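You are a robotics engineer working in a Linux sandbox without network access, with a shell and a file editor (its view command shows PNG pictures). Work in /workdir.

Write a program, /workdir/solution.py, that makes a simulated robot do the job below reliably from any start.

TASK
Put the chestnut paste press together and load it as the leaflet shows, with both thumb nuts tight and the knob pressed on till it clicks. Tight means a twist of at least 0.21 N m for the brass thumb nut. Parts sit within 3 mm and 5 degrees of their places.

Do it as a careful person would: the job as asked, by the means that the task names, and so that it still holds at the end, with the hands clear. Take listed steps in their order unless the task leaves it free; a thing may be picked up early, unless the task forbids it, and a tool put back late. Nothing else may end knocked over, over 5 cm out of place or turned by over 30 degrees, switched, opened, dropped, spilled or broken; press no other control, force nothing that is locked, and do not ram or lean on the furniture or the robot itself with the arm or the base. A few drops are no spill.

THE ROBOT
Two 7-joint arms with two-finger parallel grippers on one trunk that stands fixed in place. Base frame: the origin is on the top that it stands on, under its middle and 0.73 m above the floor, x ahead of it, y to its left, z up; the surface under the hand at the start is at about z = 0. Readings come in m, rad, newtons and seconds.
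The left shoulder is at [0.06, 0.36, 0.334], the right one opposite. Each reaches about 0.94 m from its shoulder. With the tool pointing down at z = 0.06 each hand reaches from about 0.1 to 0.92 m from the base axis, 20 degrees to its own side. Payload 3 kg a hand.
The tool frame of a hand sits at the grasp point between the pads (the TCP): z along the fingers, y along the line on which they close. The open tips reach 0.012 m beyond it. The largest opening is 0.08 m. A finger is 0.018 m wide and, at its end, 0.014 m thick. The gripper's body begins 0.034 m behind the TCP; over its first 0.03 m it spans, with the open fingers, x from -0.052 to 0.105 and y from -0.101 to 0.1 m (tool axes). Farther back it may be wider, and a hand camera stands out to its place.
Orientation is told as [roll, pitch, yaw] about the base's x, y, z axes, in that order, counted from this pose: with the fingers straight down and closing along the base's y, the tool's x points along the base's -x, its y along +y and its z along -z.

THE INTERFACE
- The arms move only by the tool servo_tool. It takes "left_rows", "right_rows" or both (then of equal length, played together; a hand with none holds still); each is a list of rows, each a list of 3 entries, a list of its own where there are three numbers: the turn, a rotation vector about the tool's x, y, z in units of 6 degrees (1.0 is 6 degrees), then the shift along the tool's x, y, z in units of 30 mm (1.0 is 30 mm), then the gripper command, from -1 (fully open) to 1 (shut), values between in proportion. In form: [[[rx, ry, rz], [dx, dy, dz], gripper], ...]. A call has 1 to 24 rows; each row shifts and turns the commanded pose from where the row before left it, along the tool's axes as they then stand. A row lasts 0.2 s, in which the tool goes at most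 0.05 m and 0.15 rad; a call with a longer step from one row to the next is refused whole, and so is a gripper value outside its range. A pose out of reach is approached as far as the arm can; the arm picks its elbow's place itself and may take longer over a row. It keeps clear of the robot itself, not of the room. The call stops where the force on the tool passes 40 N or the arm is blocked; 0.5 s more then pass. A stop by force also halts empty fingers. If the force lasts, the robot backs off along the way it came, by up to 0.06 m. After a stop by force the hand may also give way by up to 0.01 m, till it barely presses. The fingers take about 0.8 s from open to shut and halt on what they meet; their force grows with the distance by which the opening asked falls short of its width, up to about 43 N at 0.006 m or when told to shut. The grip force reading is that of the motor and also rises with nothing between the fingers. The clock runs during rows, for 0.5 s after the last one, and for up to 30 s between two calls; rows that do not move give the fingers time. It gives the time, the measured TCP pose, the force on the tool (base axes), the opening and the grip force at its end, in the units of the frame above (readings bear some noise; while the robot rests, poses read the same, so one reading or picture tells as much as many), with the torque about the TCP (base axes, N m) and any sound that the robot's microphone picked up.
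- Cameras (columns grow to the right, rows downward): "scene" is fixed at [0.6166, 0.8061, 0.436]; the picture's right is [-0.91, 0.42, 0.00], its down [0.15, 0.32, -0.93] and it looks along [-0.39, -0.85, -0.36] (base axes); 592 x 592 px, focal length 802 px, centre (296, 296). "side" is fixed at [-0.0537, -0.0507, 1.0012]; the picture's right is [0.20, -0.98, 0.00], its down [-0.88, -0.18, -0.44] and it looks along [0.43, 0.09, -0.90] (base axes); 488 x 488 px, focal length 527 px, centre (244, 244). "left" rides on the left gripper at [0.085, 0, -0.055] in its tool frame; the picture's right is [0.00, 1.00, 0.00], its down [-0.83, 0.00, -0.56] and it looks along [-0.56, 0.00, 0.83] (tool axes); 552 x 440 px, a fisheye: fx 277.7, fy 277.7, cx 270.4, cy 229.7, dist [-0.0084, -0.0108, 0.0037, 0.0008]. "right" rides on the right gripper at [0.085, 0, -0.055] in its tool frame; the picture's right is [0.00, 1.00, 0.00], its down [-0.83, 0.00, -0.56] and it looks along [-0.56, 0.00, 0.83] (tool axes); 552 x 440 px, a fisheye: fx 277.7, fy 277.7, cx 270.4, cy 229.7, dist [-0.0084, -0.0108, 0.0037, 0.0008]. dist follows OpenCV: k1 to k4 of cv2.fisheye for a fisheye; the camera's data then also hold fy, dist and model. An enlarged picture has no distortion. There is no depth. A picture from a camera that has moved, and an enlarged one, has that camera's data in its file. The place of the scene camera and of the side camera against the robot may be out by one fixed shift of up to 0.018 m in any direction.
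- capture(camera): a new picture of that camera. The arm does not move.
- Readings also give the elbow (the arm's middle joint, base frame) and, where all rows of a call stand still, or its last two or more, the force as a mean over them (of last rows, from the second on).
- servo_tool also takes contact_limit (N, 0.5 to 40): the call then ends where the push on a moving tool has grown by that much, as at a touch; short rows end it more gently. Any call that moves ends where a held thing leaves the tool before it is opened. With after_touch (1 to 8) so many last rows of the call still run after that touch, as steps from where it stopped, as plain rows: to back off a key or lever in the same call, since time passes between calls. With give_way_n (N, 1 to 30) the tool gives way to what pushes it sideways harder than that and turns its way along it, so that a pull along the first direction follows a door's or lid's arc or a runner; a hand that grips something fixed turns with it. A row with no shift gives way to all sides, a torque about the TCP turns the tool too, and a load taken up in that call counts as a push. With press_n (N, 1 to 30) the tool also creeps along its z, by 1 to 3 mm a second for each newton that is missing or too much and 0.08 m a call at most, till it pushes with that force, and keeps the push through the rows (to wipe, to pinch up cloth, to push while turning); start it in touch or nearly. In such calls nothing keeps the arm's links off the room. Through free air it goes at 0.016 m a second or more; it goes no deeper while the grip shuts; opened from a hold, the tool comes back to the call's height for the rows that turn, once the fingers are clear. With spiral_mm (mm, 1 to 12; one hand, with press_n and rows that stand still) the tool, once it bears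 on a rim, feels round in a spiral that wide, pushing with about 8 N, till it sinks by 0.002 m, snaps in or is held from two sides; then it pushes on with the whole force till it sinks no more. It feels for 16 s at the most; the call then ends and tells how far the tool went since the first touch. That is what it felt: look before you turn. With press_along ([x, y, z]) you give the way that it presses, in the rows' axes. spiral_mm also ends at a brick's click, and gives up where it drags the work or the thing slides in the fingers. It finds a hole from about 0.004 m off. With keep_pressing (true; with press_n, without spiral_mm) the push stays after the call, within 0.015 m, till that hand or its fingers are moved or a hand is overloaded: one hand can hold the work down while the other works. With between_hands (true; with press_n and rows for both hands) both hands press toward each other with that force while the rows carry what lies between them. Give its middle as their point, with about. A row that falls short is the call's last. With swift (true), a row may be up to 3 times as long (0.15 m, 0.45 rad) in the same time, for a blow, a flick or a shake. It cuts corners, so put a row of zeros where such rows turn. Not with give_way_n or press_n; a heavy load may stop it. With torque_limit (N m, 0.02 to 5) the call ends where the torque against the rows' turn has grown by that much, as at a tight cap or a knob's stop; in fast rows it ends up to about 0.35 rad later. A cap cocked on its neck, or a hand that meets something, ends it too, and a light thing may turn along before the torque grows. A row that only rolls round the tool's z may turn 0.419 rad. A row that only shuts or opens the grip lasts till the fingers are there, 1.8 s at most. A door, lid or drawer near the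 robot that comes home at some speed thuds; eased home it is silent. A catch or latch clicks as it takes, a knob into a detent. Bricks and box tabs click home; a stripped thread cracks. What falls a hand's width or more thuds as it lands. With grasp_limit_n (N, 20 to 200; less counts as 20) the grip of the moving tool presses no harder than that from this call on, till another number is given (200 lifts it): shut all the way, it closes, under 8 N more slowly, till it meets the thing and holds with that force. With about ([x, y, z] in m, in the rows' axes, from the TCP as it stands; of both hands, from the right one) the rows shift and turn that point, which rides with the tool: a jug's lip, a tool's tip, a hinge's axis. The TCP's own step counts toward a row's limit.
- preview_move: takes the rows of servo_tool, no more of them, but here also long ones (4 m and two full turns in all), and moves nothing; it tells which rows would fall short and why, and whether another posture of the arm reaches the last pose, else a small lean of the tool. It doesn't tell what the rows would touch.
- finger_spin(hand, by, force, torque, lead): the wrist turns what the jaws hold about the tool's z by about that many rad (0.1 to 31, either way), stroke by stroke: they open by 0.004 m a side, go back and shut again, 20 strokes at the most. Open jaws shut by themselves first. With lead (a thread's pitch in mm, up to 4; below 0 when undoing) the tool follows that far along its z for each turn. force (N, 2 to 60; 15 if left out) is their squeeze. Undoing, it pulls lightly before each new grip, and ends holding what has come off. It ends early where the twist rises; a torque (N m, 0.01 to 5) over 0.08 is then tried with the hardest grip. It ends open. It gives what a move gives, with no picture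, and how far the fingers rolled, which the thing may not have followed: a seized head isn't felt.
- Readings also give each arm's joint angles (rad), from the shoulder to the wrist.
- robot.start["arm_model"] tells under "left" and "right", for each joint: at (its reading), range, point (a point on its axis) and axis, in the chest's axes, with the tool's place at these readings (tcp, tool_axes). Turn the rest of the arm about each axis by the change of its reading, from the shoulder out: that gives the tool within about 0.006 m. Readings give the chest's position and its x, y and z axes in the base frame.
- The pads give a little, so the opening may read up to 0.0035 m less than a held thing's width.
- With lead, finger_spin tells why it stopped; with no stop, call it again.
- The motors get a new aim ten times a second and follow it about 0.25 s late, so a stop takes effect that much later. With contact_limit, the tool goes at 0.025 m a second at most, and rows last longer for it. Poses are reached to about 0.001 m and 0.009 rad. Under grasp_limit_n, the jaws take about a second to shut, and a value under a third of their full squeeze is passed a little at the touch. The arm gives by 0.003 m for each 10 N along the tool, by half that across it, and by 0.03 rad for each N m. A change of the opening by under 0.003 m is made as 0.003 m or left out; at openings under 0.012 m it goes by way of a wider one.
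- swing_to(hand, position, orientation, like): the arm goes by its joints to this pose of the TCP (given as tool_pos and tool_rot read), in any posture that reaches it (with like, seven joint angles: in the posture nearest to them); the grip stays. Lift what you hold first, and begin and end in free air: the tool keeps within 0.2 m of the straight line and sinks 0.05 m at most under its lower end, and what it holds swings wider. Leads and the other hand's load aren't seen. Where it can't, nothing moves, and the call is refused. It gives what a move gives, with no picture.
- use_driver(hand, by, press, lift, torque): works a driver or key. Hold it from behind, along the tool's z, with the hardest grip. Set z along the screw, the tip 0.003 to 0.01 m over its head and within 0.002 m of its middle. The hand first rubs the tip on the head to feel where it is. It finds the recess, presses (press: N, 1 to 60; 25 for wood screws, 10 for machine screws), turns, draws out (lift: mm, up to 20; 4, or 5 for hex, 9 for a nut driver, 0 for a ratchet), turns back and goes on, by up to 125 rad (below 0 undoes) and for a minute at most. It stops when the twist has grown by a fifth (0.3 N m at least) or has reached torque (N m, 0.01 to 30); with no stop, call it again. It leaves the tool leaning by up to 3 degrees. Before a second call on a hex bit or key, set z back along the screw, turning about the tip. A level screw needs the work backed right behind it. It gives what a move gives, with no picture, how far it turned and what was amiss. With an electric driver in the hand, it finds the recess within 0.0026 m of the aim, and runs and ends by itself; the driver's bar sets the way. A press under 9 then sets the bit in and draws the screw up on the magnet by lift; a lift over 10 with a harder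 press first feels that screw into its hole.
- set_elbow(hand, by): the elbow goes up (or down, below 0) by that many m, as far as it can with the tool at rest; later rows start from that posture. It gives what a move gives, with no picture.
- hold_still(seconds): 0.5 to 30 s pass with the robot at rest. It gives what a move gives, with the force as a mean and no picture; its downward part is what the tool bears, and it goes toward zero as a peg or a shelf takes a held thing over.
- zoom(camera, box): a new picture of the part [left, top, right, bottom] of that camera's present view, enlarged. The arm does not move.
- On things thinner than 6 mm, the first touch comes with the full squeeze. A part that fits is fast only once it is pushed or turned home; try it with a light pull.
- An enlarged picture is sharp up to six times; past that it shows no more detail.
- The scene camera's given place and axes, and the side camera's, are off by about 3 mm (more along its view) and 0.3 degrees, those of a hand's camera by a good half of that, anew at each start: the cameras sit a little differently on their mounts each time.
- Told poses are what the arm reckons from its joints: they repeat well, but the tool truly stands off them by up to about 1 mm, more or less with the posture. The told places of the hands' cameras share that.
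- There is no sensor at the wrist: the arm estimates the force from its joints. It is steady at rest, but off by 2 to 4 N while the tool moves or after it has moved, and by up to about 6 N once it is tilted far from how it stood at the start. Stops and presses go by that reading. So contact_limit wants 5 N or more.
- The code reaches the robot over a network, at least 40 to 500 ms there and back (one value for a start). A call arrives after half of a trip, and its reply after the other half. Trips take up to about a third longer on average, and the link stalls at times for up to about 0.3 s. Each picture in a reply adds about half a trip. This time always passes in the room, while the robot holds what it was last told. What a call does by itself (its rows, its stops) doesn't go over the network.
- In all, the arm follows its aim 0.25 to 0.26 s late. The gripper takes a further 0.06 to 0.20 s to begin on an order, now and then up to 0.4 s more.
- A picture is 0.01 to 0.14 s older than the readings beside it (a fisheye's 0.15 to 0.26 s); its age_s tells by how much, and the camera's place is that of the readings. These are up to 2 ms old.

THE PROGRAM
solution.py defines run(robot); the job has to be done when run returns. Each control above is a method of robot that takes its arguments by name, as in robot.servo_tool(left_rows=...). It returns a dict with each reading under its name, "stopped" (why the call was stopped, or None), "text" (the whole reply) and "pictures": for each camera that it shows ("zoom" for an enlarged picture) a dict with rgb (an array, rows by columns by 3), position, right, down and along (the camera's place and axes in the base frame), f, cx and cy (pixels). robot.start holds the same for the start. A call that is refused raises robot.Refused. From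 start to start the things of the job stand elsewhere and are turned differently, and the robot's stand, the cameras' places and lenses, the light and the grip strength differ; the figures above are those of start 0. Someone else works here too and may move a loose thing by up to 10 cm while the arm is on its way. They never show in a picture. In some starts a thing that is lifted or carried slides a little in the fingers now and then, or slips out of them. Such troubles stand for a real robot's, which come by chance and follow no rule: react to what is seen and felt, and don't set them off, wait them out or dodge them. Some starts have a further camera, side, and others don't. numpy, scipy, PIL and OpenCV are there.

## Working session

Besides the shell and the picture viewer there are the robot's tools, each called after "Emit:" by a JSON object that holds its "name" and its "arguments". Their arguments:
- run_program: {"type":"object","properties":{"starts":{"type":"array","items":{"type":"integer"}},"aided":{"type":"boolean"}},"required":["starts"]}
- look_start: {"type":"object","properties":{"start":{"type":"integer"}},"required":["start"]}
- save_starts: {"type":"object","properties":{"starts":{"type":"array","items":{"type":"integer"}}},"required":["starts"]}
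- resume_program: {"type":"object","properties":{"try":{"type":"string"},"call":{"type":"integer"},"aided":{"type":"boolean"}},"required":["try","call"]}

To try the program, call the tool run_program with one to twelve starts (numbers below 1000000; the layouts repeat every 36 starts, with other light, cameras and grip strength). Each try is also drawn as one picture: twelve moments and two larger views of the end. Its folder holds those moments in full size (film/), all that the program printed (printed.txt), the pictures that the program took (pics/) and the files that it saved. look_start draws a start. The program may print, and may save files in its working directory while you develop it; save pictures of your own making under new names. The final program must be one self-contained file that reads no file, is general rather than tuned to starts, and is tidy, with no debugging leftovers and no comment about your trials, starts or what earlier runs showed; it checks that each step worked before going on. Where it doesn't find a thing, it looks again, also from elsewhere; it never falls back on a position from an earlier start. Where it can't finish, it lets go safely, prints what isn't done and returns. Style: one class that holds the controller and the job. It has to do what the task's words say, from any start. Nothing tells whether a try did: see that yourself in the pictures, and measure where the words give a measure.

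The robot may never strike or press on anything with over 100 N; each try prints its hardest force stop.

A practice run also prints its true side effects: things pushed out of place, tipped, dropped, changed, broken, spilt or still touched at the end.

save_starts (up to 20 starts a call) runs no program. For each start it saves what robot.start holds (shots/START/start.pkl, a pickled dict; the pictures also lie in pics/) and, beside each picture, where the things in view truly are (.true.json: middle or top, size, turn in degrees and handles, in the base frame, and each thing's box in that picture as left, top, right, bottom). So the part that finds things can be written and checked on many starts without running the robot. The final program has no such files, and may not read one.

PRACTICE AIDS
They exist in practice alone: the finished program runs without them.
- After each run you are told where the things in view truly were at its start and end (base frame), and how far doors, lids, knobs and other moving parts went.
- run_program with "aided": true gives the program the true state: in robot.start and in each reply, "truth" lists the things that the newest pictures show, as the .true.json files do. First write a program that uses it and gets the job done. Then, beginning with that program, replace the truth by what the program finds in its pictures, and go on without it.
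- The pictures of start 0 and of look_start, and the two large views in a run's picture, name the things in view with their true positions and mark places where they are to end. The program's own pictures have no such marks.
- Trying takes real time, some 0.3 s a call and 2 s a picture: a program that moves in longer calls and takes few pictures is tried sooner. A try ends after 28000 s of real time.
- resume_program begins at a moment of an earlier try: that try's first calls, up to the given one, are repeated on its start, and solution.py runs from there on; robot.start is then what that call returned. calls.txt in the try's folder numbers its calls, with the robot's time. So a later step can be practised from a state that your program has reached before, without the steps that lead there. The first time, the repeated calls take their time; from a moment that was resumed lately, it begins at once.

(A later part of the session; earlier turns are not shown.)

```bash
cd /workdir && cat src/h_job.py
```

```text
# ----------------------------------------------------------------------------------------------
# The job
# ----------------------------------------------------------------------------------------------

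# Where each hand camera looks at the table from (x, y, yaw), first and when that isn't enough.
STATIONS = [{"left": [(360, 520, 0), (450, 180, 0), (220, 140, 0)],
             "right": [(360, -480, 0), (450, -180, 0), (220, -140, 0)]},
            {"left": [(260, 680, -40), (470, 380, -60), (380, 60, -30)],
             "right": [(260, -640, 40), (470, -380, 60), (380, -60, 30)]}]
SEARCH_ORDER = ["shelf", "bar", "ring", "die", "paste", "bush", "nut", "knob", "piston", "sleeve", "cup", "barrel"]
GRIP_LIMITS = {"cup": 20, "ring": 20, "barrel": 20, "nut": 36}
SEAT_SUPPORTS = {"ring": 0.55, "barrel": 0.27, "piston": 0.42}
DRAG_OPENING = 48
OVER_PISTON = 182
THREAD_LEAD = 1.25 / (2 * np.pi)
THREAD = 6 * 2 * np.pi
TIGHT, JAMMED = 0.24, 0.8
NUDGES = [[(0, 0, 0)], [(0, 0, 0), *circle(1.3, count=4)], [(0, 0, 0), *circle(2.2, count=6)]]
ATTEMPTS = 12
STILL = np.zeros((2, 3))


class Job:
    """Drives the robot through the leaflet. A move that goes wrong raises RuntimeError."""

    def __init__(self, robot):
        self.robot = robot
        self.readings = robot.start
        self.asked = {hand: self.opening(hand) for hand in SIDES}
        self.fisheyes = {hand: lens_of(robot.start["pictures"][hand]) for hand in SIDES}
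        self.told_mounts = {hand: inverse(self.pose(hand)) @ told_eye(robot.start["pictures"][hand])
                            for hand in SIDES}
        self.mounts = {}
        self.room = Record(heights=np.float32(2000) * (CELLS[..., 0] > UNSEEN_FROM), brink=UNSEEN_FROM,
                           holders=np.zeros(MAP_SIZE, bool))
        self.loose = []
        self.press = []
        self.to_do = list(LEAFLET)
        self.hand = "left"
        self.load = None
        self.clicked = False
        self.lost = True
        self.own_ground = np.ones(MAP_SIZE, bool)
        self.fallen = set()
        self.doubts = []
        self.way = None
        self.shunned = []
        self.unseen = None
        self.troubles = 0
        self.fresh = False

    # Readings and plain moves of the working hand

    def pose(self, hand=None):
        hand = hand or self.hand
        axes = Rotation.from_euler("xyz", self.readings[hand + "_tool_rot"]).as_matrix() @ FINGERS_DOWN
        return frame(1000 * np.array(self.readings[hand + "_tool_pos"]), axes)

    def opening(self, hand=None):
        return 1000 * self.readings[(hand or self.hand) + "_opening"]

    def bearing(self):
        """The upward force on the tool."""
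        return self.readings[self.hand + "_contact_force"][2]

    def joints(self, hand=None):
        return np.array(self.readings[(hand or self.hand) + "_joint angles"])

    def command(self, name, **arguments):
        """Tells whether the call ended early: as the grip slackened, or at a touch or a twist that
        it was asked to feel for."""
        self.readings = getattr(self.robot, name)(**arguments)
        self.clicked |= "snap" in str(self.readings.get("heard"))
        stopped = self.readings["stopped"]
        if self.load and self.opening() < self.load.opening - 3:
            self.lose_load()
        if stopped and "asked" not in stopped and not self.slackened():
            raise RuntimeError(stopped)
        return bool(stopped)

    def slackened(self):
        return "left the tool" in str(self.readings["stopped"])

    def lose_load(self):
        self.fallen.add(self.load.part.kind)
        self.load = self.way = None
        raise RuntimeError("it has slipped out of the fingers")

    def grip_force(self):
        return np.mean([self.robot.hold_still(seconds=0.5)[self.hand + "_gripper_force"] for _ in range(3)])

    def check_load(self):
        if self.load and self.grip_force() < 0.3:
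            self.lose_load()

    def written(self, rows):
        """Rows, each a turn and a shift in the tool's axes, as the robot takes them."""
        grip = float(np.clip(1 - self.asked[self.hand] / 40, -1, 1))
        return {self.hand + "_rows": [[(np.array(turn) / (6 * DEG)).tolist(), (np.array(shift) / 30).tolist(), grip]
                                      for turn, shift in rows]}

    def play(self, rows, **options):
        return any(self.command("servo_tool", **self.written(rows[first:first + 24]), **options)
                   for first in range(0, len(rows), 24))

    def rows_to(self, goal, pace):
        start = self.pose()
        turn, way = turn_between(start, goal), goal[:3, 3] - start[:3, 3]
        count = int(max(norm(way) / pace, norm(turn) / 0.12)) + 1
        return [(turn / count, way @ start[:3, :3] @ turned(turn * row / count) / count) for row in range(count)]

    def glide(self, goal, pace, settle=False, **options):
        """Moves the tool straight to a pose, by pace a row."""
        touched = self.play(self.rows_to(goal, pace) + [STILL] * 2 * settle, **options)
        if self.slackened():
            self.check_load()
            return self.glide(goal, pace, settle, **options)
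        if not touched and norm(self.pose()[:3, 3] - goal[:3, 3]) > 6 + pace / 2:
            raise RuntimeError("the arm fell short of its aim")
        return touched

    def lift(self, height, pace, **options):
        return self.glide(raised(self.pose(), height), pace, **options)

    def grip(self, opening, **options):
        self.asked[self.hand] = min(opening, 80)
        self.play([STILL], **options)

    def skin(self):
        """Points on the hand and its load, in the tool's frame."""
        load = [bounds(Record(kind=self.load.part.kind, pose=inverse(self.load.grasp)), 0)] if self.load else []
        return np.vstack([hand_skin(self.opening())[::2], *load])

    def maps(self, hand, angle=None, without=None):
        """What one hand has to keep clear of, with the other arm waiting at an angle."""
        heights = self.room.heights.copy()
        stamp_idle_arm(heights, OTHER[hand], angle or self.joints(OTHER[hand])[0])
        for part in self.loose + self.press:
            if part is not without:
                stamp_part(heights, part.kind, part.pose)
        return maps_of(heights, self.room.brink)

    def swing(self, goal):
        """Swings to a posture; tells whether there was a clear way."""
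        chain = route(self.maps(self.hand), self.hand, self.joints(), goal, self.skin())
        for joints in chain:
            self.swing_straight(self.joints(), joints)
        return bool(chain)

    def swing_straight(self, start, goal):
        """Swings from one posture to another. Close to itself the robot only lets the tool glide."""
        pose = forward(self.hand, goal)
        if stray(self.hand, start, goal) < 140:
            try:
                angles = Rotation.from_matrix(pose[:3, :3] @ FINGERS_DOWN).as_euler("xyz")
                while self.command("swing_to", hand=self.hand, position=(pose[:3, 3] / 1000).tolist(),
                                   orientation=angles.tolist(), like=goal.tolist()):
                    self.check_load()
                return
            except self.robot.Refused:
                if abs(goal - start).max() < 0.3:
                    self.glide(pose, 25)
                    return
        self.swing_straight(start, (start + goal) / 2)
        self.swing_straight((start + goal) / 2, goal)

    def rise(self):
        """Takes the hand and its load up, slowly at first, until they clear everything."""
        points = apply(self.pose(), self.skin())
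        height, rows = TALLEST - FINGER_TIP - points[:, 2].min(), []
        for way, pace in (((0, 0, min(height, 32)), 8), (way_out(self.room.brink, points), 8),
                          ((0, 0, max(height - 32, 0)), 30)):
            count = int(np.ceil(norm(way) / pace))
            rows += [((0, 0, 0), way @ self.pose()[:3, :3] / max(count, 1))] * count
        if height > 2 and self.play(rows):
            self.check_load()
            self.rise()

    def use(self, hand, angle=PARKED[0]):
        """Makes one hand the working one; the other arm goes to wait at an angle."""
        other, waiting = OTHER[hand], np.r_[angle, PARKED[1:]]
        if abs((self.joints(other) - waiting) / (1, 3, 3, 3, 3, 3, 3)).max() > 0.15:
            self.hand = hand
            if norm((self.pose()[:3, 3] - shoulder(other))[:2]) < 300:
                self.swing(np.r_[READY, self.joints()[6]])
            self.hand = other
            if not self.swing(waiting):
                raise RuntimeError("the other arm can't get out of the way")
        self.hand = hand

    # Looking

    def view(self, picture):
        view = view_of(picture, told_eye(picture) @ inverse(self.told_mounts[self.hand]), self.mounts[self.hand])
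        mask_hand(view, self.opening())
        return view

    def zoom(self, middle, half):
        """An enlarged picture of a part of the hand camera's view."""
        middle = np.clip(middle, half, self.fisheyes[self.hand].size - half)
        box = np.r_[middle - half, middle + half].astype(float)
        return self.robot.zoom(camera=self.hand, box=box.tolist())["pictures"]["zoom"]

    def look_at(self, points):
        eye = self.pose() @ self.mounts[self.hand]
        pixels = through(self.fisheyes[self.hand], apply(inverse(eye), points))
        low, high = pixels.min(0), pixels.max(0)
        return self.view(self.zoom((low + high) / 2, np.clip(max(high - low) / 2, 48, 170)))

    def set_camera_right(self):
        told = self.told_mounts[self.hand]
        picture = self.zoom(self.fisheyes[self.hand].centre + (0, 105), np.array([160, 65]))
        self.mounts[self.hand] = shifted(told, -mount_error(view_of(picture, told_eye(picture) @ inverse(told), told)))

    def survey(self):
        """Maps the table and finds the base and the parts that are still to be fitted."""
        wide, close = [], []
        for stations in STATIONS:
            for hand in sorted(SIDES, key=lambda hand: hand != self.hand):
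                self.use(hand)
                self.grip(80)
                for x, y, yaw in stations[hand]:
                    axes = tool_axes(yaw * DEG, 22 * DEG)
                    tool = frame((x, y, 450) - axes @ self.told_mounts[hand][:3, 3], axes)
                    if not self.swing(easiest_posture(hand, tool)[0]):
                        raise RuntimeError("there is no clear way for the arm")
                    self.play([STILL])
                    if hand not in self.mounts:
                        self.set_camera_right()
                    wide.append(self.view(self.robot.capture(camera=hand)["pictures"][hand]))
                    close.append(self.view(self.zoom(self.fisheyes[hand].centre - (0, 60), 150)))
            self.room = room_of(wide, self.room.holders)
            for view in close:
                mask_leaflets(view, self.room)
            sure = self.find_press(close) and self.find_parts(close)
            if sure:
                break
        if not self.press:
            raise RuntimeError("the base is not to be seen")
        for part in self.press[:1] + self.loose:
            take_out(self.room, part)
        if sure and self.own_ground.all():
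            self.own_ground = grown(self.room.bare, 4) | np.any([footprint(part, 80) for part in self.loose], 0)
        self.lost = False

    def choose(self, views, kind, allowed):
        """The likeliest part of a kind on the allowed cells; None if nothing is like it."""
        looks, found = LOOKS[kind], []
        usual, toppled = [(z, 0) for z in looks.rests], [(0, lean) for lean in looks.leans]
        perched = list(product(PERCHES, [0, *looks.leans]))
        for rests in (usual + toppled, perched) if kind in self.fallen else (usual, toppled):
            cells = allowed if rests is perched else allowed & ~footprint(self.press[0], 5)
            for part in find(views, kind, cells, rests):
                if any(doubt.kind == kind and sighted(doubt.view, part, (), 0.5) is None for doubt in self.doubts):
                    part.likeness *= 0.6
                found.append(part)
            best = max(found, key=lambda part: part.likeness, default=None)
            if best and best.likeness > 0.75 * looks.usual:
                break
        return best if best and best.likeness > 0.45 * looks.usual else None

    def find_press(self, views):
        """Finds the base, with whatever is fitted to it; tells whether its place is known."""
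        covered, best = cv2.blur(self.room.bare.astype(np.float32), (41, 41)) < 0.8, 0.3
        for base in self.press[:1] + find(views, "base", self.room.within & covered, [(0, 0)]):
            press = moved_press(self.press or [base], base.pose)
            fit(views, [group(press, (3, 3, 2, 0, 0, 3))], reaches=(2, 1.5, 1, 1))
            score = likeness(views, press[0], press)
            if score > best:
                self.press, best = moved_press(press, levelled(press[0].pose)), score
        return bool(self.press)

    def find_parts(self, views):
        """Tells whether all parts were found beyond doubt."""
        self.loose = []
        for kind in sorted((step.kind for step in self.to_do), key=SEARCH_ORDER.index):
            allowed = self.room.within & self.own_ground
            for other in self.loose:
                allowed &= ~footprint(other, 0.7 * (SHAPES[kind].slab or (0, SHAPES[kind].radius))[1])
            part = self.choose(views, kind, allowed)
            if part:
                part.pose = settled(part)
                self.loose.append(part)
        return sum(part.likeness > 0.65 * LOOKS[part.kind].usual for part in self.loose) == len(self.to_do)

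    def sight_part(self, part):
        """Measures where a loose part stands, from close by."""
        others = [other for other in [*self.loose, *self.press, POLE_FOOT] if other is not part]
        view = self.look_at(bounds(part, 10))
        pose = sighted(view, part, others, 0.5 * 0.85 ** len(self.doubts))
        if pose is None:
            self.doubts.append(Record(kind=part.kind, view=view))
            raise RuntimeError(f"the {part.kind} is not where it was")
        part.pose = pose

    def sight_load(self, view, others):
        """Measures how the load sits in the fingers; None if it is not to be made out there."""
        load = self.load
        squeeze = view.tool @ np.diag([1, load.opening / load.step.width if load.part.kind == "paste" else 1, 1, 1])
        kept = Record(kind=load.part.kind, pose=squeeze @ inverse(load.grasp))
        shift = best_shift(view, [kept], lattice((12, 0, 12), 0.6) @ view.tool[:3, :3].T, others)
        slid = Record(kind=kept.kind, pose=shifted(kept.pose, shift))
        for body in (kept, slid):
            fit([view], [group([body], (1.5, 0.7, 1.5, 0.7, 2, 0.7 if SHAPES[body.kind].slab else 0))], others)
            body.support = support(view, [body], others)
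        seen = slid if slid.support > 1.1 * kept.support else kept
< truncated lines 309-577 >
...g(self, plan):
        """Draws the press over the table by one of its posts."""
        tool, self.lost = plan.pick.tool, True
        depth = POST_TOP + 30 - tool[2, 3]
        self.go_down(raised(tool, depth))
        if self.glide(tool, 5, contact_limit=10):
            raise RuntimeError("the hand met something on its way down")
        self.grip(0, grasp_limit_n=200)
        if self.opening() < 3:
            raise RuntimeError("the fingers did not close on the post")
        self.play(self.rows_to(shifted(self.pose(), plan.way), 4) + [STILL])
        self.press = moved_press(self.press, plan.end)
        self.grip(DRAG_OPENING)
        self.lift(depth, 5)

    def held(self):
        return Record(kind=self.load.part.kind, pose=self.pose() @ inverse(self.load.grasp))

    def underside(self):
        return self.held().pose[2, 3]

    def lower_to(self, height, pace, force):
        """Lowers the load until its underside is at a height; tells whether it got there."""
        self.lift(height - self.underside(), pace, contact_limit=force)
        return self.underside() < height + 2

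    def let_go(self):
        """Opens the fingers and lifts them off the part, which is returned."""
        part, step = self.load.part, self.load.step
        part.pose, self.load = self.held().pose, None
        self.grip(step.width + 8)
        self.lift(self.overlap(part, self.pose()) + 8, 5)
        return part

    def set_down(self, put):
        """Puts the load on the table."""
        put = self.bring(put)
        self.go_down(raised(put.stance, 40) @ self.load.grasp)
        self.sight_load(self.look_at(bounds(self.held(), 12)), [])
        if not self.glide(raised(put.stance, 6) @ self.load.grasp, 5, contact_limit=10):
            self.lift(-7, 1, contact_limit=6)
        self.loose.append(self.let_go())
        self.rise()

    def held_seat(self, step, gate):
        """A step's seat, turned as the load is."""
        seat, held = self.seat_of(step, gate), self.held().pose
        if SHAPES[step.kind].slab:
            return nearest_alike(step.kind, seat, held)
        return upright(seat[:3, 3], yaw_of(held))

    def look_over_seat(self, step):
        """Holds the load where one picture shows both it and what it has to go on or into."""
        form, seat, top = SHAPES[step.kind], self.held_seat(step, 0), step.gates[0][1]
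        mouth = Record(kind=step.kind, pose=raised(seat, top - step.seat))
        if form.slab:
            maps, side = self.maps(self.hand), np.copysign(1, self.load.grasp[1, 3])
            asides = [mouth.pose @ frame((0, side * way, 20)) @ self.load.grasp for way in (-60, -40, 70, 0)]
            tool = next((tool for tool in asides if descent_to(maps, self.hand, tool, self.skin(), 0)), asides[-1])
            points = apply(self.press[0].pose, list(product((-POST, POST), [0], (0, POST_TOP))))
        else:
            tool = raised(mouth.pose, 18 + 1.3 * form.radius) @ self.load.grasp
            points = apply(mouth.pose, np.vstack([circle(form.radius + 12), circle(form.radius + 12, -20)]))
        self.go_down(tool)
        self.sight_press(points, 8 if form.slab else 3)

    def pass_gate(self, step, gate, nudges):
        """Leads the load down past one of its gates, trying each nudge in turn."""
        height = step.gates[gate][1]
        seat = self.held_seat(step, gate)
        for nudge in nudges:
            for gap in (12, 6, 3, 1.5):
                if self.underside() > height + gap + 1 or gap < 2:
                    tool = shifted(seat, np.add(nudge, (0, 0, height + gap - step.seat))) @ self.load.grasp
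                    self.glide(tool, max(gap / 2, 2), contact_limit=8)
            free = self.bearing()
            if self.lower_to(max(height - 7, step.seat + max(step.short, 1)), 1.5, 8) and self.bearing() < free + 4:
                return True
            self.lift(height + 5 - self.underside(), 2)
        return False

    def insert(self, step, put):
        """Leads the load into its seat. From high above, a slab hides the press."""
        self.bring(put)
        if SHAPES[step.kind].slab:
            self.sight_load(self.look_at(bounds(self.held(), 12)), [])
        else:
            self.sight_press(bounds(self.press[0], 0), 8)
        for nudges in NUDGES:
            if clearance(self.maps(self.hand), apply(raised(self.held_seat(step, -1), step.short) @ self.load.grasp,
                                                     hand_skin(step.width + 8)[:len(HAND_SKIN)])) < 0:
                raise RuntimeError(f"the hand has no room with the {step.kind} held like this")
            self.look_over_seat(step)
            if all(self.pass_gate(step, gate, nudges) for gate in range(len(step.gates))) and self.slide_home(step):
                return
            self.lift(step.gates[0][1] + 20 - self.underside(), 5)
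        raise RuntimeError(f"the {step.kind} does not go in")

    def slide_home(self, step):
        """Lowers the load the rest of the way, in line with the base as far as its guide has play."""
        off = (seated(step, self.press[0].pose).pose - self.seat_of(step))[:3, 3] * (1, 1, 0)
        if norm(off) > 0.5:
            self.glide(shifted(self.pose(), unit(off) * min(norm(off), 1.5)), 1, contact_limit=8)
        end = step.seat + step.short
        for force in (10, 13, 16):
            if self.underside() < end + 6 or self.lower_to(end + 4, 5, force):
                return self.lower_to(end - 0.5, 1, 6) or self.underside() < end + 3
        return False

    def roll(self, angle, sink=0.0, pace=0.38, **options):
        """Turns the tool about its own axis, clockwise from above; returns whether a twist
        stopped it and how far it got."""
        count, start = int(abs(angle) / pace) + 1, self.pose()
        twisted = self.play([((0, 0, angle / count), (0, 0, sink / count))] * count, **options)
        return twisted, (turn_between(start, self.pose())[2] - angle / 2 + np.pi) % (2 * np.pi) + angle / 2 - np.pi

    def stroke(self, step, height, angle, pace, torque):
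        """Grips the nut anew at a height and turns it on; returns what roll does."""
        self.grip(step.width + 10)
        first, last = free_roll(self.maps(self.hand), self.hand, self.joints(), hand_skin(step.width + 10))
        angle = min(angle, last - first)
        self.roll(min(last - angle, 0))
        x, y, _ = self.seat_of(step)[:3, 3]
        axes = tool_axes(yaw_of(self.pose() @ frame(rotation=FINGERS_DOWN)))
        self.glide(frame((x, y, max(height, OVER_PISTON)), axes), 2)
        self.grip(0)
        if self.opening() > step.width - 5:
            sink = min(angle * THREAD_LEAD, self.pose()[2, 3] - OVER_PISTON)
            result = self.roll(angle, sink, pace, torque_limit=torque)
            if self.opening() > step.width - 5:
                return result
        raise RuntimeError("the fingers have lost the nut")

    def screw_down(self, step, thread):
        """Turns the held nut down its post: fast over most of the thread that it surely has before it,
        then slowly until three strokes running end at a twist. After each twist comes a short stroke
        in which the pads slip, which they do past tight and well before the thread would suffer."""
        top, turn, firm = self.underside() + step.tip + FINGER_TIP + 2, 0, 0
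        load, self.load, self.unseen = self.load, None, seated(step, self.press[0].pose)
        for _ in range(120):
            height, free = top - turn * THREAD_LEAD, thread - 3 - turn
            twisted, angle = self.stroke(step, height, *((min(free, 4.2), 0.38, JAMMED) if free > 1 else (2, 0.1, TIGHT)))
            turn += angle + (self.stroke(step, height, 0.7, 0.2, JAMMED)[1] if twisted else 0)
            firm = firm + 1 if twisted and angle < 0.6 and turn > thread else 0
            if firm == 3:
                self.load = load
                return
            if turn > 1.5 * THREAD:
                break
        raise RuntimeError("the nut does not come tight")

    def press_home(self, step):
        """Pushes the knob with the shut fingers, ever deeper until it clicks. The arm's give limits
        the force, and each push is brief so as to spare the paste."""
        top = self.seat_of(step)[:3, 3] + (0, 0, SHAPES["knob"].height + step.short)
        axes = self.pose()[:3, :3]
        tool = frame(top - FINGER_TIP * axes[:, 2], axes)
        self.glide(raised(tool, 15), 5)
        self.grip(0)
        for depth in (18, 22, 26, 29, 32, 35):
            if not self.clicked:
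                self.glide(raised(tool, 3), 3, settle=True)
                self.play([((0, 0, 0), way * depth * axes[2]) for way in (-1, 1)])
        self.glide(raised(tool, 20), 5)
        self.grip(60)
        self.lift(45, 15, settle=True)
        if not self.clicked:
            raise RuntimeError("the knob does not click")

    def inspect(self, step):
        """The part in a step's seat, as the hand sees it from above; a knob is pressed home first."""
        part = self.sight_seat(step)
        if part and step.kind == "knob" and not self.clicked and part.pose[2, 3] < step.seat + 6:
            self.press_home(step)
            part = self.sight_seat(step)
        self.rise()
        return part

    def accept(self, step, part):
        """Adds a part to the press if it is in its place, else to the loose ones; tells which."""
        off = (part.pose - seated(step, self.press[0].pose).pose)[:3, 3]
        if norm(off[:2]) > 4 or off[2] > (3.5 if step.short else 4.5) or lean_of(part.pose) > 6 * DEG:
            self.loose.append(part)
            return False
        self.press = moved_press(self.press + [part], levelled(self.press[0].pose))
        self.doubts, self.unseen = [], None
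        return True

    def search_seat(self, step):
        """Looks for a missing part in its seat."""
        seat = self.seat_of(step)
        ways = [self.best_descent(self.maps(hand), hand, step, alike(step.kind, raised(seat, 60)),
                                  grasp_of(step, step.spots[0], 0), 30) for hand in SIDES]
        way = min((way for way in ways if way), key=lambda way: way.cost, default=None)
        if way:
            self.use(way.hand)
            self.grip(step.width + 30)
            if self.hover(way):
                self.go_down(way.tool)
                return self.inspect(step)
        return None

    def carry_out(self, step):
        """Takes a step's part one leg further; tells whether it is in its place then."""
        parts = [part for part in self.loose if part.kind == step.kind]
        missing = len(parts) < sum(other.kind == step.kind for other in self.to_do)
        if missing or self.unseen:
            part = self.search_seat(step) or (self.unseen if missing or self.doubts else None)
            if part and step.kind == "nut":
                self.loose.append(part)
            elif part and self.accept(step, part):
                return True
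            parts = [part] if part else parts
        plan = min((self.plan(step, part) for part in parts), key=lambda plan: plan.cost, default=None)
        if not plan:
            raise RuntimeError("it is not to be seen")
        stuck = plan.cost == np.inf
        if stuck and not self.fresh:
            self.lost = True
            return False
        if stuck or crampedness(self.press[0].pose) > 1:
            plan = self.plan_room(step, parts[0], self.tracks() + self.clearings(parts[0]) * int(stuck)) or plan
        if plan.cost == np.inf:
            raise RuntimeError("no hand can bring it to its place")
        self.use(plan.pick.hand, plan.angle)
        self.grip(plan.step.width + 12 if plan.part else DRAG_OPENING)
        if not self.hover(plan.pick):
            return False
        if not plan.part:
            self.drag(plan)
            return False
        self.take(plan.step, plan.part, plan.pick)
        if plan.final:
            return self.fit_in(step, plan.put)
        self.rise()
        if lean_of(plan.part.pose) > FALLEN:
            self.lost = True
            self.fallen.add(step.kind)
        self.set_down(plan.put)
        return False

    def fit_in(self, step, put):
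        """Fits the load into the press; tells whether it is in its place then."""
        self.clicked = False
        on_post = step.kind == "nut" and norm(self.load.part.pose[:3, 3] - self.seat_of(step)[:3, 3]) < 12
        if not on_post:
            self.rise()
            self.insert(step, put)
        if step.kind == "nut":
            self.screw_down(step, 0 if on_post else THREAD)
        self.let_go()
        self.lift(45, 15, settle=True)
        part, assumed = self.inspect(step), seated(step, self.press[0].pose)
        if part or self.clicked:
            return self.accept(step, assumed if self.clicked else part)
        self.unseen, self.way = None if step.kind == "knob" else assumed, None
        raise RuntimeError("it is not to be seen in its place")

    def free_hand(self):
        """After a trouble: lifts the hand clear and puts what it still holds on the table."""
        if not self.load:
            self.grip(self.opening() + 8)
        self.rise()
        if self.load:
            load, maps = self.load, self.maps(self.hand)
            stances = [stance for place in self.free_places(load.part)[:40] for stance in alike(load.part.kind, place)]
            self.set_down(self.best_descent(maps, self.hand, load.step, stances, load.grasp, 12) or load.pick)

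    def get_ready(self):
        """Lifts both hands from where they start and parks the one that looks second."""
        for self.hand in SIDES:
            tool = self.pose()
            self.glide(frame((min(tool[0, 3], 480), tool[1, 3], 400), tool[:3, :3]), 30)
        self.use("left")

    def attempt(self, action, subject):
        """Does something and returns what it gives; after a trouble, tells of it and returns None."""
        try:
            return action()
        except Exception as trouble:
            print(f"{subject}: {trouble}")
            self.lost = True
            self.shunned += [(self.way, 6)] if self.way else []
            return None
        finally:
            self.way = None

    def advance(self):
        self.fresh = self.lost
        if self.lost:
            self.free_hand()
            self.survey()
        return self.carry_out(self.to_do[0])

    def run(self):
        self.attempt(self.get_ready, "start")
        while self.to_do and self.troubles < ATTEMPTS:
            if self.attempt(self.advance, self.to_do[0].kind):
                self.to_do.pop(0)
                self.troubles = 0
            else:
                self.troubles += 1 if self.lost else 0.5
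        if self.to_do:
            self.attempt(self.free_hand, "end")
            print("Not done: " + ", ".join(step.kind for step in self.to_do))
        self.attempt(lambda: self.use(OTHER[self.hand]), "end")


def run(robot):
    Job(robot).run()
```

```bash
cd /workdir && sed -n 305,580p src/h_job.py
```

```text
        for body in (kept, slid):
            fit([view], [group([body], (1.5, 0.7, 1.5, 0.7, 2, 0.7 if SHAPES[body.kind].slab else 0))], others)
            body.support = support(view, [body], others)
        seen = slid if slid.support > 1.1 * kept.support else kept
        if seen.support < max(0.2, 0.4 * 0.9 ** self.troubles * (seen.kind == "ring")):
            self.check_load()
            return None
        held = inverse(squeeze) @ seen.pose
        load.grasp = inverse(frame(held[:3, 3], Rotation.from_matrix(held[:3, :3]).as_matrix()))
        return seen

    def sight_press(self, points, reach):
        """Measures where the press and the load are, in one picture of some points."""
        view = self.look_at(np.vstack([points, bounds(self.held(), 5)]))
        held = self.sight_load(view, self.press)
        if not held:
            raise RuntimeError("it does not sit right in the fingers")
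        seen = press_in(view, self.press, reach, [held])
        if support(view, seen, [held]) < 0.2:
            raise RuntimeError("the press is not where it was")
        self.press = seen

    def sight_seat(self, step):
        """The part that sits in a step's seat or is caught just above it; None if none is seen."""
        part = seated(step, self.press[0].pose)
        view = self.look_at(bounds(part, 20))
        *self.press, home = press_in(view, self.press + [part], 3)
        shift = best_shift(view, [home], lattice((3, 3, 12), 0.7) + (0, 0, 13), self.press)
        caught = Record(kind=step.kind, pose=shifted(home.pose, shift))
        fit([view], [group([caught], (1, 1, 1.5, 2, 2, 0.5 if SHAPES[step.kind].slab else 0))], self.press)
        for part in (home, caught):
            part.support = support(view, [part], self.press)
        least = SEAT_SUPPORTS.get(step.kind, 0.33)
        if caught.support > max(1.2 * home.support + 0.03, least + 0.08):
            return caught
        return home if home.support > least else None

    # Planning

    def seat_of(self, step, gate=-1):
        """Where a step's part sits when it is in line with one of its gates."""
        kind, height = step.gates[gate]
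        guide = next((part for part in self.press if part.kind == kind), self.press[0]).pose
        x, y, _ = apply(guide, (step.at, 0, height - guide[2, 3]))
        return upright((x, y, step.seat), yaw_of(self.press[0].pose))

    def blame(self, way):
        """What a descent costs more because ones like it have led to trouble."""
        return sum(weight * (1 if norm(turn_between(bad.tool, way.tool)) < 0.5 else 0.2) for bad, weight in self.shunned
                   if bad.hand == way.hand and norm(bad.tool[:3, 3] - way.tool[:3, 3]) < 30)

    def best_descent(self, maps, hand, step, stances, grasp, gap, screw=False):
        """The cheapest descent that brings a grasp, with a gap to open by, to one of a part's stances."""
        skin, found = hand_skin(step.width + gap), []
        for stance in stances if fits_hand(step.kind, grasp) else []:
            way = descent_to(maps, hand, stance @ grasp, skin, TALLEST + step.tip)
            if way:
                way.stances, way.stance, way.grasp = stances, stance, grasp
                way.cost += self.blame(way)
                found.append(way)
        if screw:
            found = sorted(found, key=lambda way: way.cost)[:8]
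            for way in found:
                way.cost += 8 / (np.ptp(free_roll(maps, hand, way.low, skin)) + 0.01) - 1.6
        return min(found, key=lambda way: way.cost, default=None)

    def free_places(self, part, reserved=False):
        taken = ~self.room.bare | reserved
        for other in self.loose + self.press:
            if other is not part:
                taken |= footprint(other, 4)
        return free_places(part.kind, taken, (self.room.heights > 50) | footprint(self.press[0], 0))

    def plan(self, step, part, reserved=False):
        """How to take a part and where to bring it: to the press, or else to a place on the table
        from which it can get there. Given reserved cells, it is only to be taken off them."""
        if lean_of(part.pose) > FALLEN:
            return self.plan_turn(step, part, reserved)
        maps = lru_cache(None)(lambda hand, angle: self.maps(hand, angle, part))
        stops = [part.pose, raised(self.seat_of(step), step.short)]

        @lru_cache(None)
        def descent(stop, hand, angle, spot, tilt):
            return self.best_descent(maps(hand, angle), hand, step, alike(step.kind, stops[stop]),
                                     grasp_of(step, spot, tilt), 8 if stop == 1 else 12,
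                                     stop == 1 and step.kind == "nut")

        def leg(start, end):
            best = Record(cost=np.inf)
            tilts = TILTS[:1] if end == 1 and step.kind == "nut" else TILTS
            for tilt, hand, spot in product(tilts, SIDES, step.spots):
                angle = waiting_angle(OTHER[hand], [stops[stop] for stop in (start, end) if stop < 2])
                cost = tilt_cost(tilt, end == 1) + 0.6 * (hand != self.hand)
                ways = {}
                for stop in sorted((start, end)):
                    ways[stop] = cost < best.cost - 0.6 and descent(stop, hand, angle, spot, tilt)
                    cost += ways[stop].cost if ways[stop] else np.inf
                if cost < best.cost:
                    best = Record(cost=cost, part=part, step=step, angle=angle, pick=ways[start], put=ways[end],
                                  final=end == 1)
            return best

        aside = np.any(reserved)
        best = Record(cost=np.inf) if aside else leg(0, 1)
        if best.cost > 12:
            for place in self.free_places(part, reserved)[slice(90) if SHAPES[part.kind].slab else slice(0, 48, 4)]:
                stops.append(place)
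                first = leg(0, len(stops) - 1)
                if first.cost + RELAY_COST < best.cost:
                    first.cost += RELAY_COST + (0 if aside else leg(len(stops) - 1, 1).cost)
                    best = min(best, first, key=lambda plan: plan.cost)
        return best

    def plan_turn(self, step, part, reserved):
        """How to take a fallen part and put it down turned towards upright, or else at a better place."""
        angles = {hand: waiting_angle(OTHER[hand], [part.pose]) for hand in SIDES}
        maps = {hand: self.maps(hand, angles[hand], part) for hand in SIDES}
        places = [place @ upright((0, 0, 0), yaw * DEG) for place in self.free_places(part, reserved)[:48:8]
                  for yaw in range(0, 360, 30)]
        best = Record(cost=np.inf)
        for turn, hand in product(turns_of(part), SIDES):
            if turn.cost + 2 > best.cost:
                break
            hold = turn.hold
            if hand not in hold.picks:
                hold.step = leaflet_step(step.kind, step.seat, step.gates, hold.width, SHAPES[step.kind].height)
                hold.picks[hand] = self.best_descent(maps[hand], hand, hold.step, alike(step.kind, part.pose),
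                                                     hold.grasp, 12)
            pick = hold.picks[hand]
            if pick and turn.cost + pick.cost < best.cost:
                put = self.best_descent(maps[hand], hand, hold.step, [place @ turn.rest for place in places],
                                        hold.grasp, 8)
                if put and turn.cost + pick.cost + put.cost < best.cost:
                    best = Record(cost=turn.cost + pick.cost + put.cost, part=part, step=hold.step, angle=angles[hand],
                                  pick=pick, put=put, final=False)
        return best

    def imagined(self, base, gone):
        """The job as it would stand with the base in another pose and some loose parts gone."""
        job = copy(self)
        job.press = moved_press(self.press, base)
        job.loose = [part for part in self.loose if all(part is not other for other in gone)]
        return job

    def clearings(self, part):
        """Ways to make room around a part by putting its neighbours aside."""
        near = sorted(self.loose, key=lambda other: norm(other.pose[:2, 3] - part.pose[:2, 3]))[1:4]
        return [Record(poses=[self.press[0].pose], gone=gone, reserved=footprint(part, 130), cost=2 * len(gone))
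                for gone in [[other] for other in near] + [near] * (len(near) > 1)]

    def tracks(self):
        """Ways to make room by dragging the press, once the parts on its track are put aside."""
        base, options = self.press[0].pose, []
        fixed = ~self.room.bare & ~np.any([footprint(other, 20) for other in self.loose + self.press], 0)
        fixed |= (self.room.heights > 8) | (robot_heights() > 0) & ~footprint(self.press[0], 14)
        for at, way in product((-POST, POST), np.vstack([circle(length, count=16) for length in (60, 100, 140, 190)])):
            poses, track = dragged(base, at, way), np.zeros(MAP_SIZE, np.float32)
            for pose in poses:
                stamp(track, bounds(Record(kind="base", pose=pose), 6), 1)
            if crampedness(poses[-1]) < 0.8 and not (fixed & (track > 0)).any():
                gone = [other for other in self.loose if track[cell_of(bounds(other, 8))].any()]
                options.append(Record(poses=poses, gone=gone, reserved=grown(track > 0, 50), at=at, way=way,
                                      cost=3 + norm(way) / 50 + 2 * len(gone) + 6 * crampedness(poses[-1])))
        return options

    def plan_drag(self, option):
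        """How to grip a post low down, so that the hand has room all along its track."""
        post, found = upright(apply(option.poses[0], (option.at, 0, DRAG_GRIP.seat))), []
        for hand in SIDES:
            angle = waiting_angle(OTHER[hand], [post, shifted(post, option.way)])
            maps = {share: self.imagined(option.poses[round(share * (len(option.poses) - 1))], option.gone)
                    .maps(hand, angle) for share in (0, 0.33, 0.67, 1)}
            for stance, tilt in product(alike("sleeve", post), (-60, 72, 84)):
                tool, ways = stance @ grasp_of(DRAG_GRIP, (0, 0), tilt * DEG) @ frame((0, 0, 7)), []
                for share in maps:
                    ways.append(all(ways) and descent_to(maps[share], hand, shifted(tool, share * option.way),
                                                         hand_skin(DRAG_OPENING), TALLEST))
                if all(ways):
                    pull = max(0.2 - unit(option.way) @ tool[:3, 2], 0)
                    found.append(Record(cost=max(way.cost for way in ways) + 15 * pull + self.blame(ways[0]), part=None,
                                        angle=angle, pick=ways[0], way=option.way, end=option.poses[-1]))
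        return min(found, key=lambda plan: plan.cost, default=Record(cost=np.inf))

    def plan_room(self, step, part, options):
        """The next thing to do in the best of some ways to make room for a part; None if none helps."""
        steps, best, least = {step.kind: step for step in LEAFLET}, None, np.inf
        for option in sorted(options, key=lambda option: option.cost):
            if option.cost + 2 > least:
                break
            plans = [self.plan_drag(option)] if len(option.poses) > 1 else []
            later = self.imagined(option.poses[-1], option.gone).plan(step, part)
            cost = option.cost + sum(plan.cost for plan in [later, *plans]) / 5
            if cost < least:
                asides = [self.plan(steps[other.kind], other, option.reserved) for other in option.gone]
                first = min(asides or plans, key=lambda plan: plan.cost)
                if first.cost < np.inf:
                    best, least = first, cost
        return best

    # Handling

    def before_sill(self, tool):
        return shifted(tool, way_out(self.room.brink, apply(tool, self.skin())))

    def go_down(self, tool):
        """Goes to a pose below, slowly over the last part of the way."""
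        free = self.before_sill(tool)
        if self.pose()[2, 3] > tool[2, 3] + 30:
            self.glide(raised(free, 24), 30)
        if free[0, 3] < tool[0, 3] - 5:
            self.glide(free, 8)
        self.glide(tool, 8, settle=True)

    def hover(self, way):
        """Swings to the top of a descent; tells whether the robot agrees that it can go down there."""
        self.way = way
        if self.swing(way.high):
            self.play([STILL])
            rows = self.rows_to(self.before_sill(way.tool), 25)
            if "short" not in self.robot.preview_move(**self.written(rows))["text"]:
                return True
        self.shunned.append((way, 25))
        return False

    def bring(self, put):
        """Carries the load to the top of a descent, or of one like it if that one won't do."""
        load, stances = self.load, put.stances
        for _ in range(4):
            if put and self.hover(put):
                return put
            put = self.best_descent(self.maps(self.hand), self.hand, load.step, stances, load.grasp, 8,
                                    load.step.kind == "nut")
        raise RuntimeError("the hand can't bring it down")

    def overlap(self, part, tool):
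        """How far a part reaches up past the finger tips, with the tool in a pose."""
        return corners_of(part.kind, part.pose)[:, 2].max() - tool[2, 3] + FINGER_TIP

    def take(self, step, part, pick):
        part.pose = pick.stance
        self.sight_part(part)
        tool = grasp_on(part, pick.grasp)
        self.go_down(raised(tool, self.overlap(part, tool) + 25))
        if len(self.doubts) < 2:
            self.sight_part(part)
        tool = grasp_on(part, pick.grasp)
        self.glide(raised(tool, self.overlap(part, tool) + 5), 5)
        if self.glide(tool, 3, contact_limit=8) and self.pose()[2, 3] > tool[2, 3] + 2.5:
            raise RuntimeError("the hand met something on its way down")
        if part.kind == "paste":
            self.pinch(step.width)
        else:
            self.grip(0, grasp_limit_n=GRIP_LIMITS.get(part.kind, 200))
        if not -min(7, 0.75 * step.width) < self.opening() - step.width < 2:
            raise RuntimeError("the fingers did not close on it")
        off = inverse(part.pose @ pick.grasp) @ self.pose()
        grasp = pick.grasp @ frame(off[:3, 3] * (1, 0, 1), spin(1, turn_between(np.eye(4), off)[1]))
        self.loose = [other for other in self.loose if other is not part]
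        self.load = Record(part=part, step=step, grasp=grasp, opening=self.opening(), pick=pick)
        self.doubts, self.unseen = [], None

    def pinch(self, width):
        """Holds something soft. Jaws that come from far or ask for much squeeze it too hard."""
        for opening in width - np.arange(1.6, 6):
            self.grip(width + 8, grasp_limit_n=200)
            self.grip(opening + 3.2)
            self.grip(opening)
            self.grip(self.opening() if self.opening() > opening - 3 else opening)
            if self.grip_force() > 0.6:
                return
        raise RuntimeError("the fingers did not close on it")

    def drag(self, plan):
        """Draws the press over the table by one of its posts."""
        tool, self.lost = plan.pick.tool, True
        depth = POST_TOP + 30 - tool[2, 3]
```

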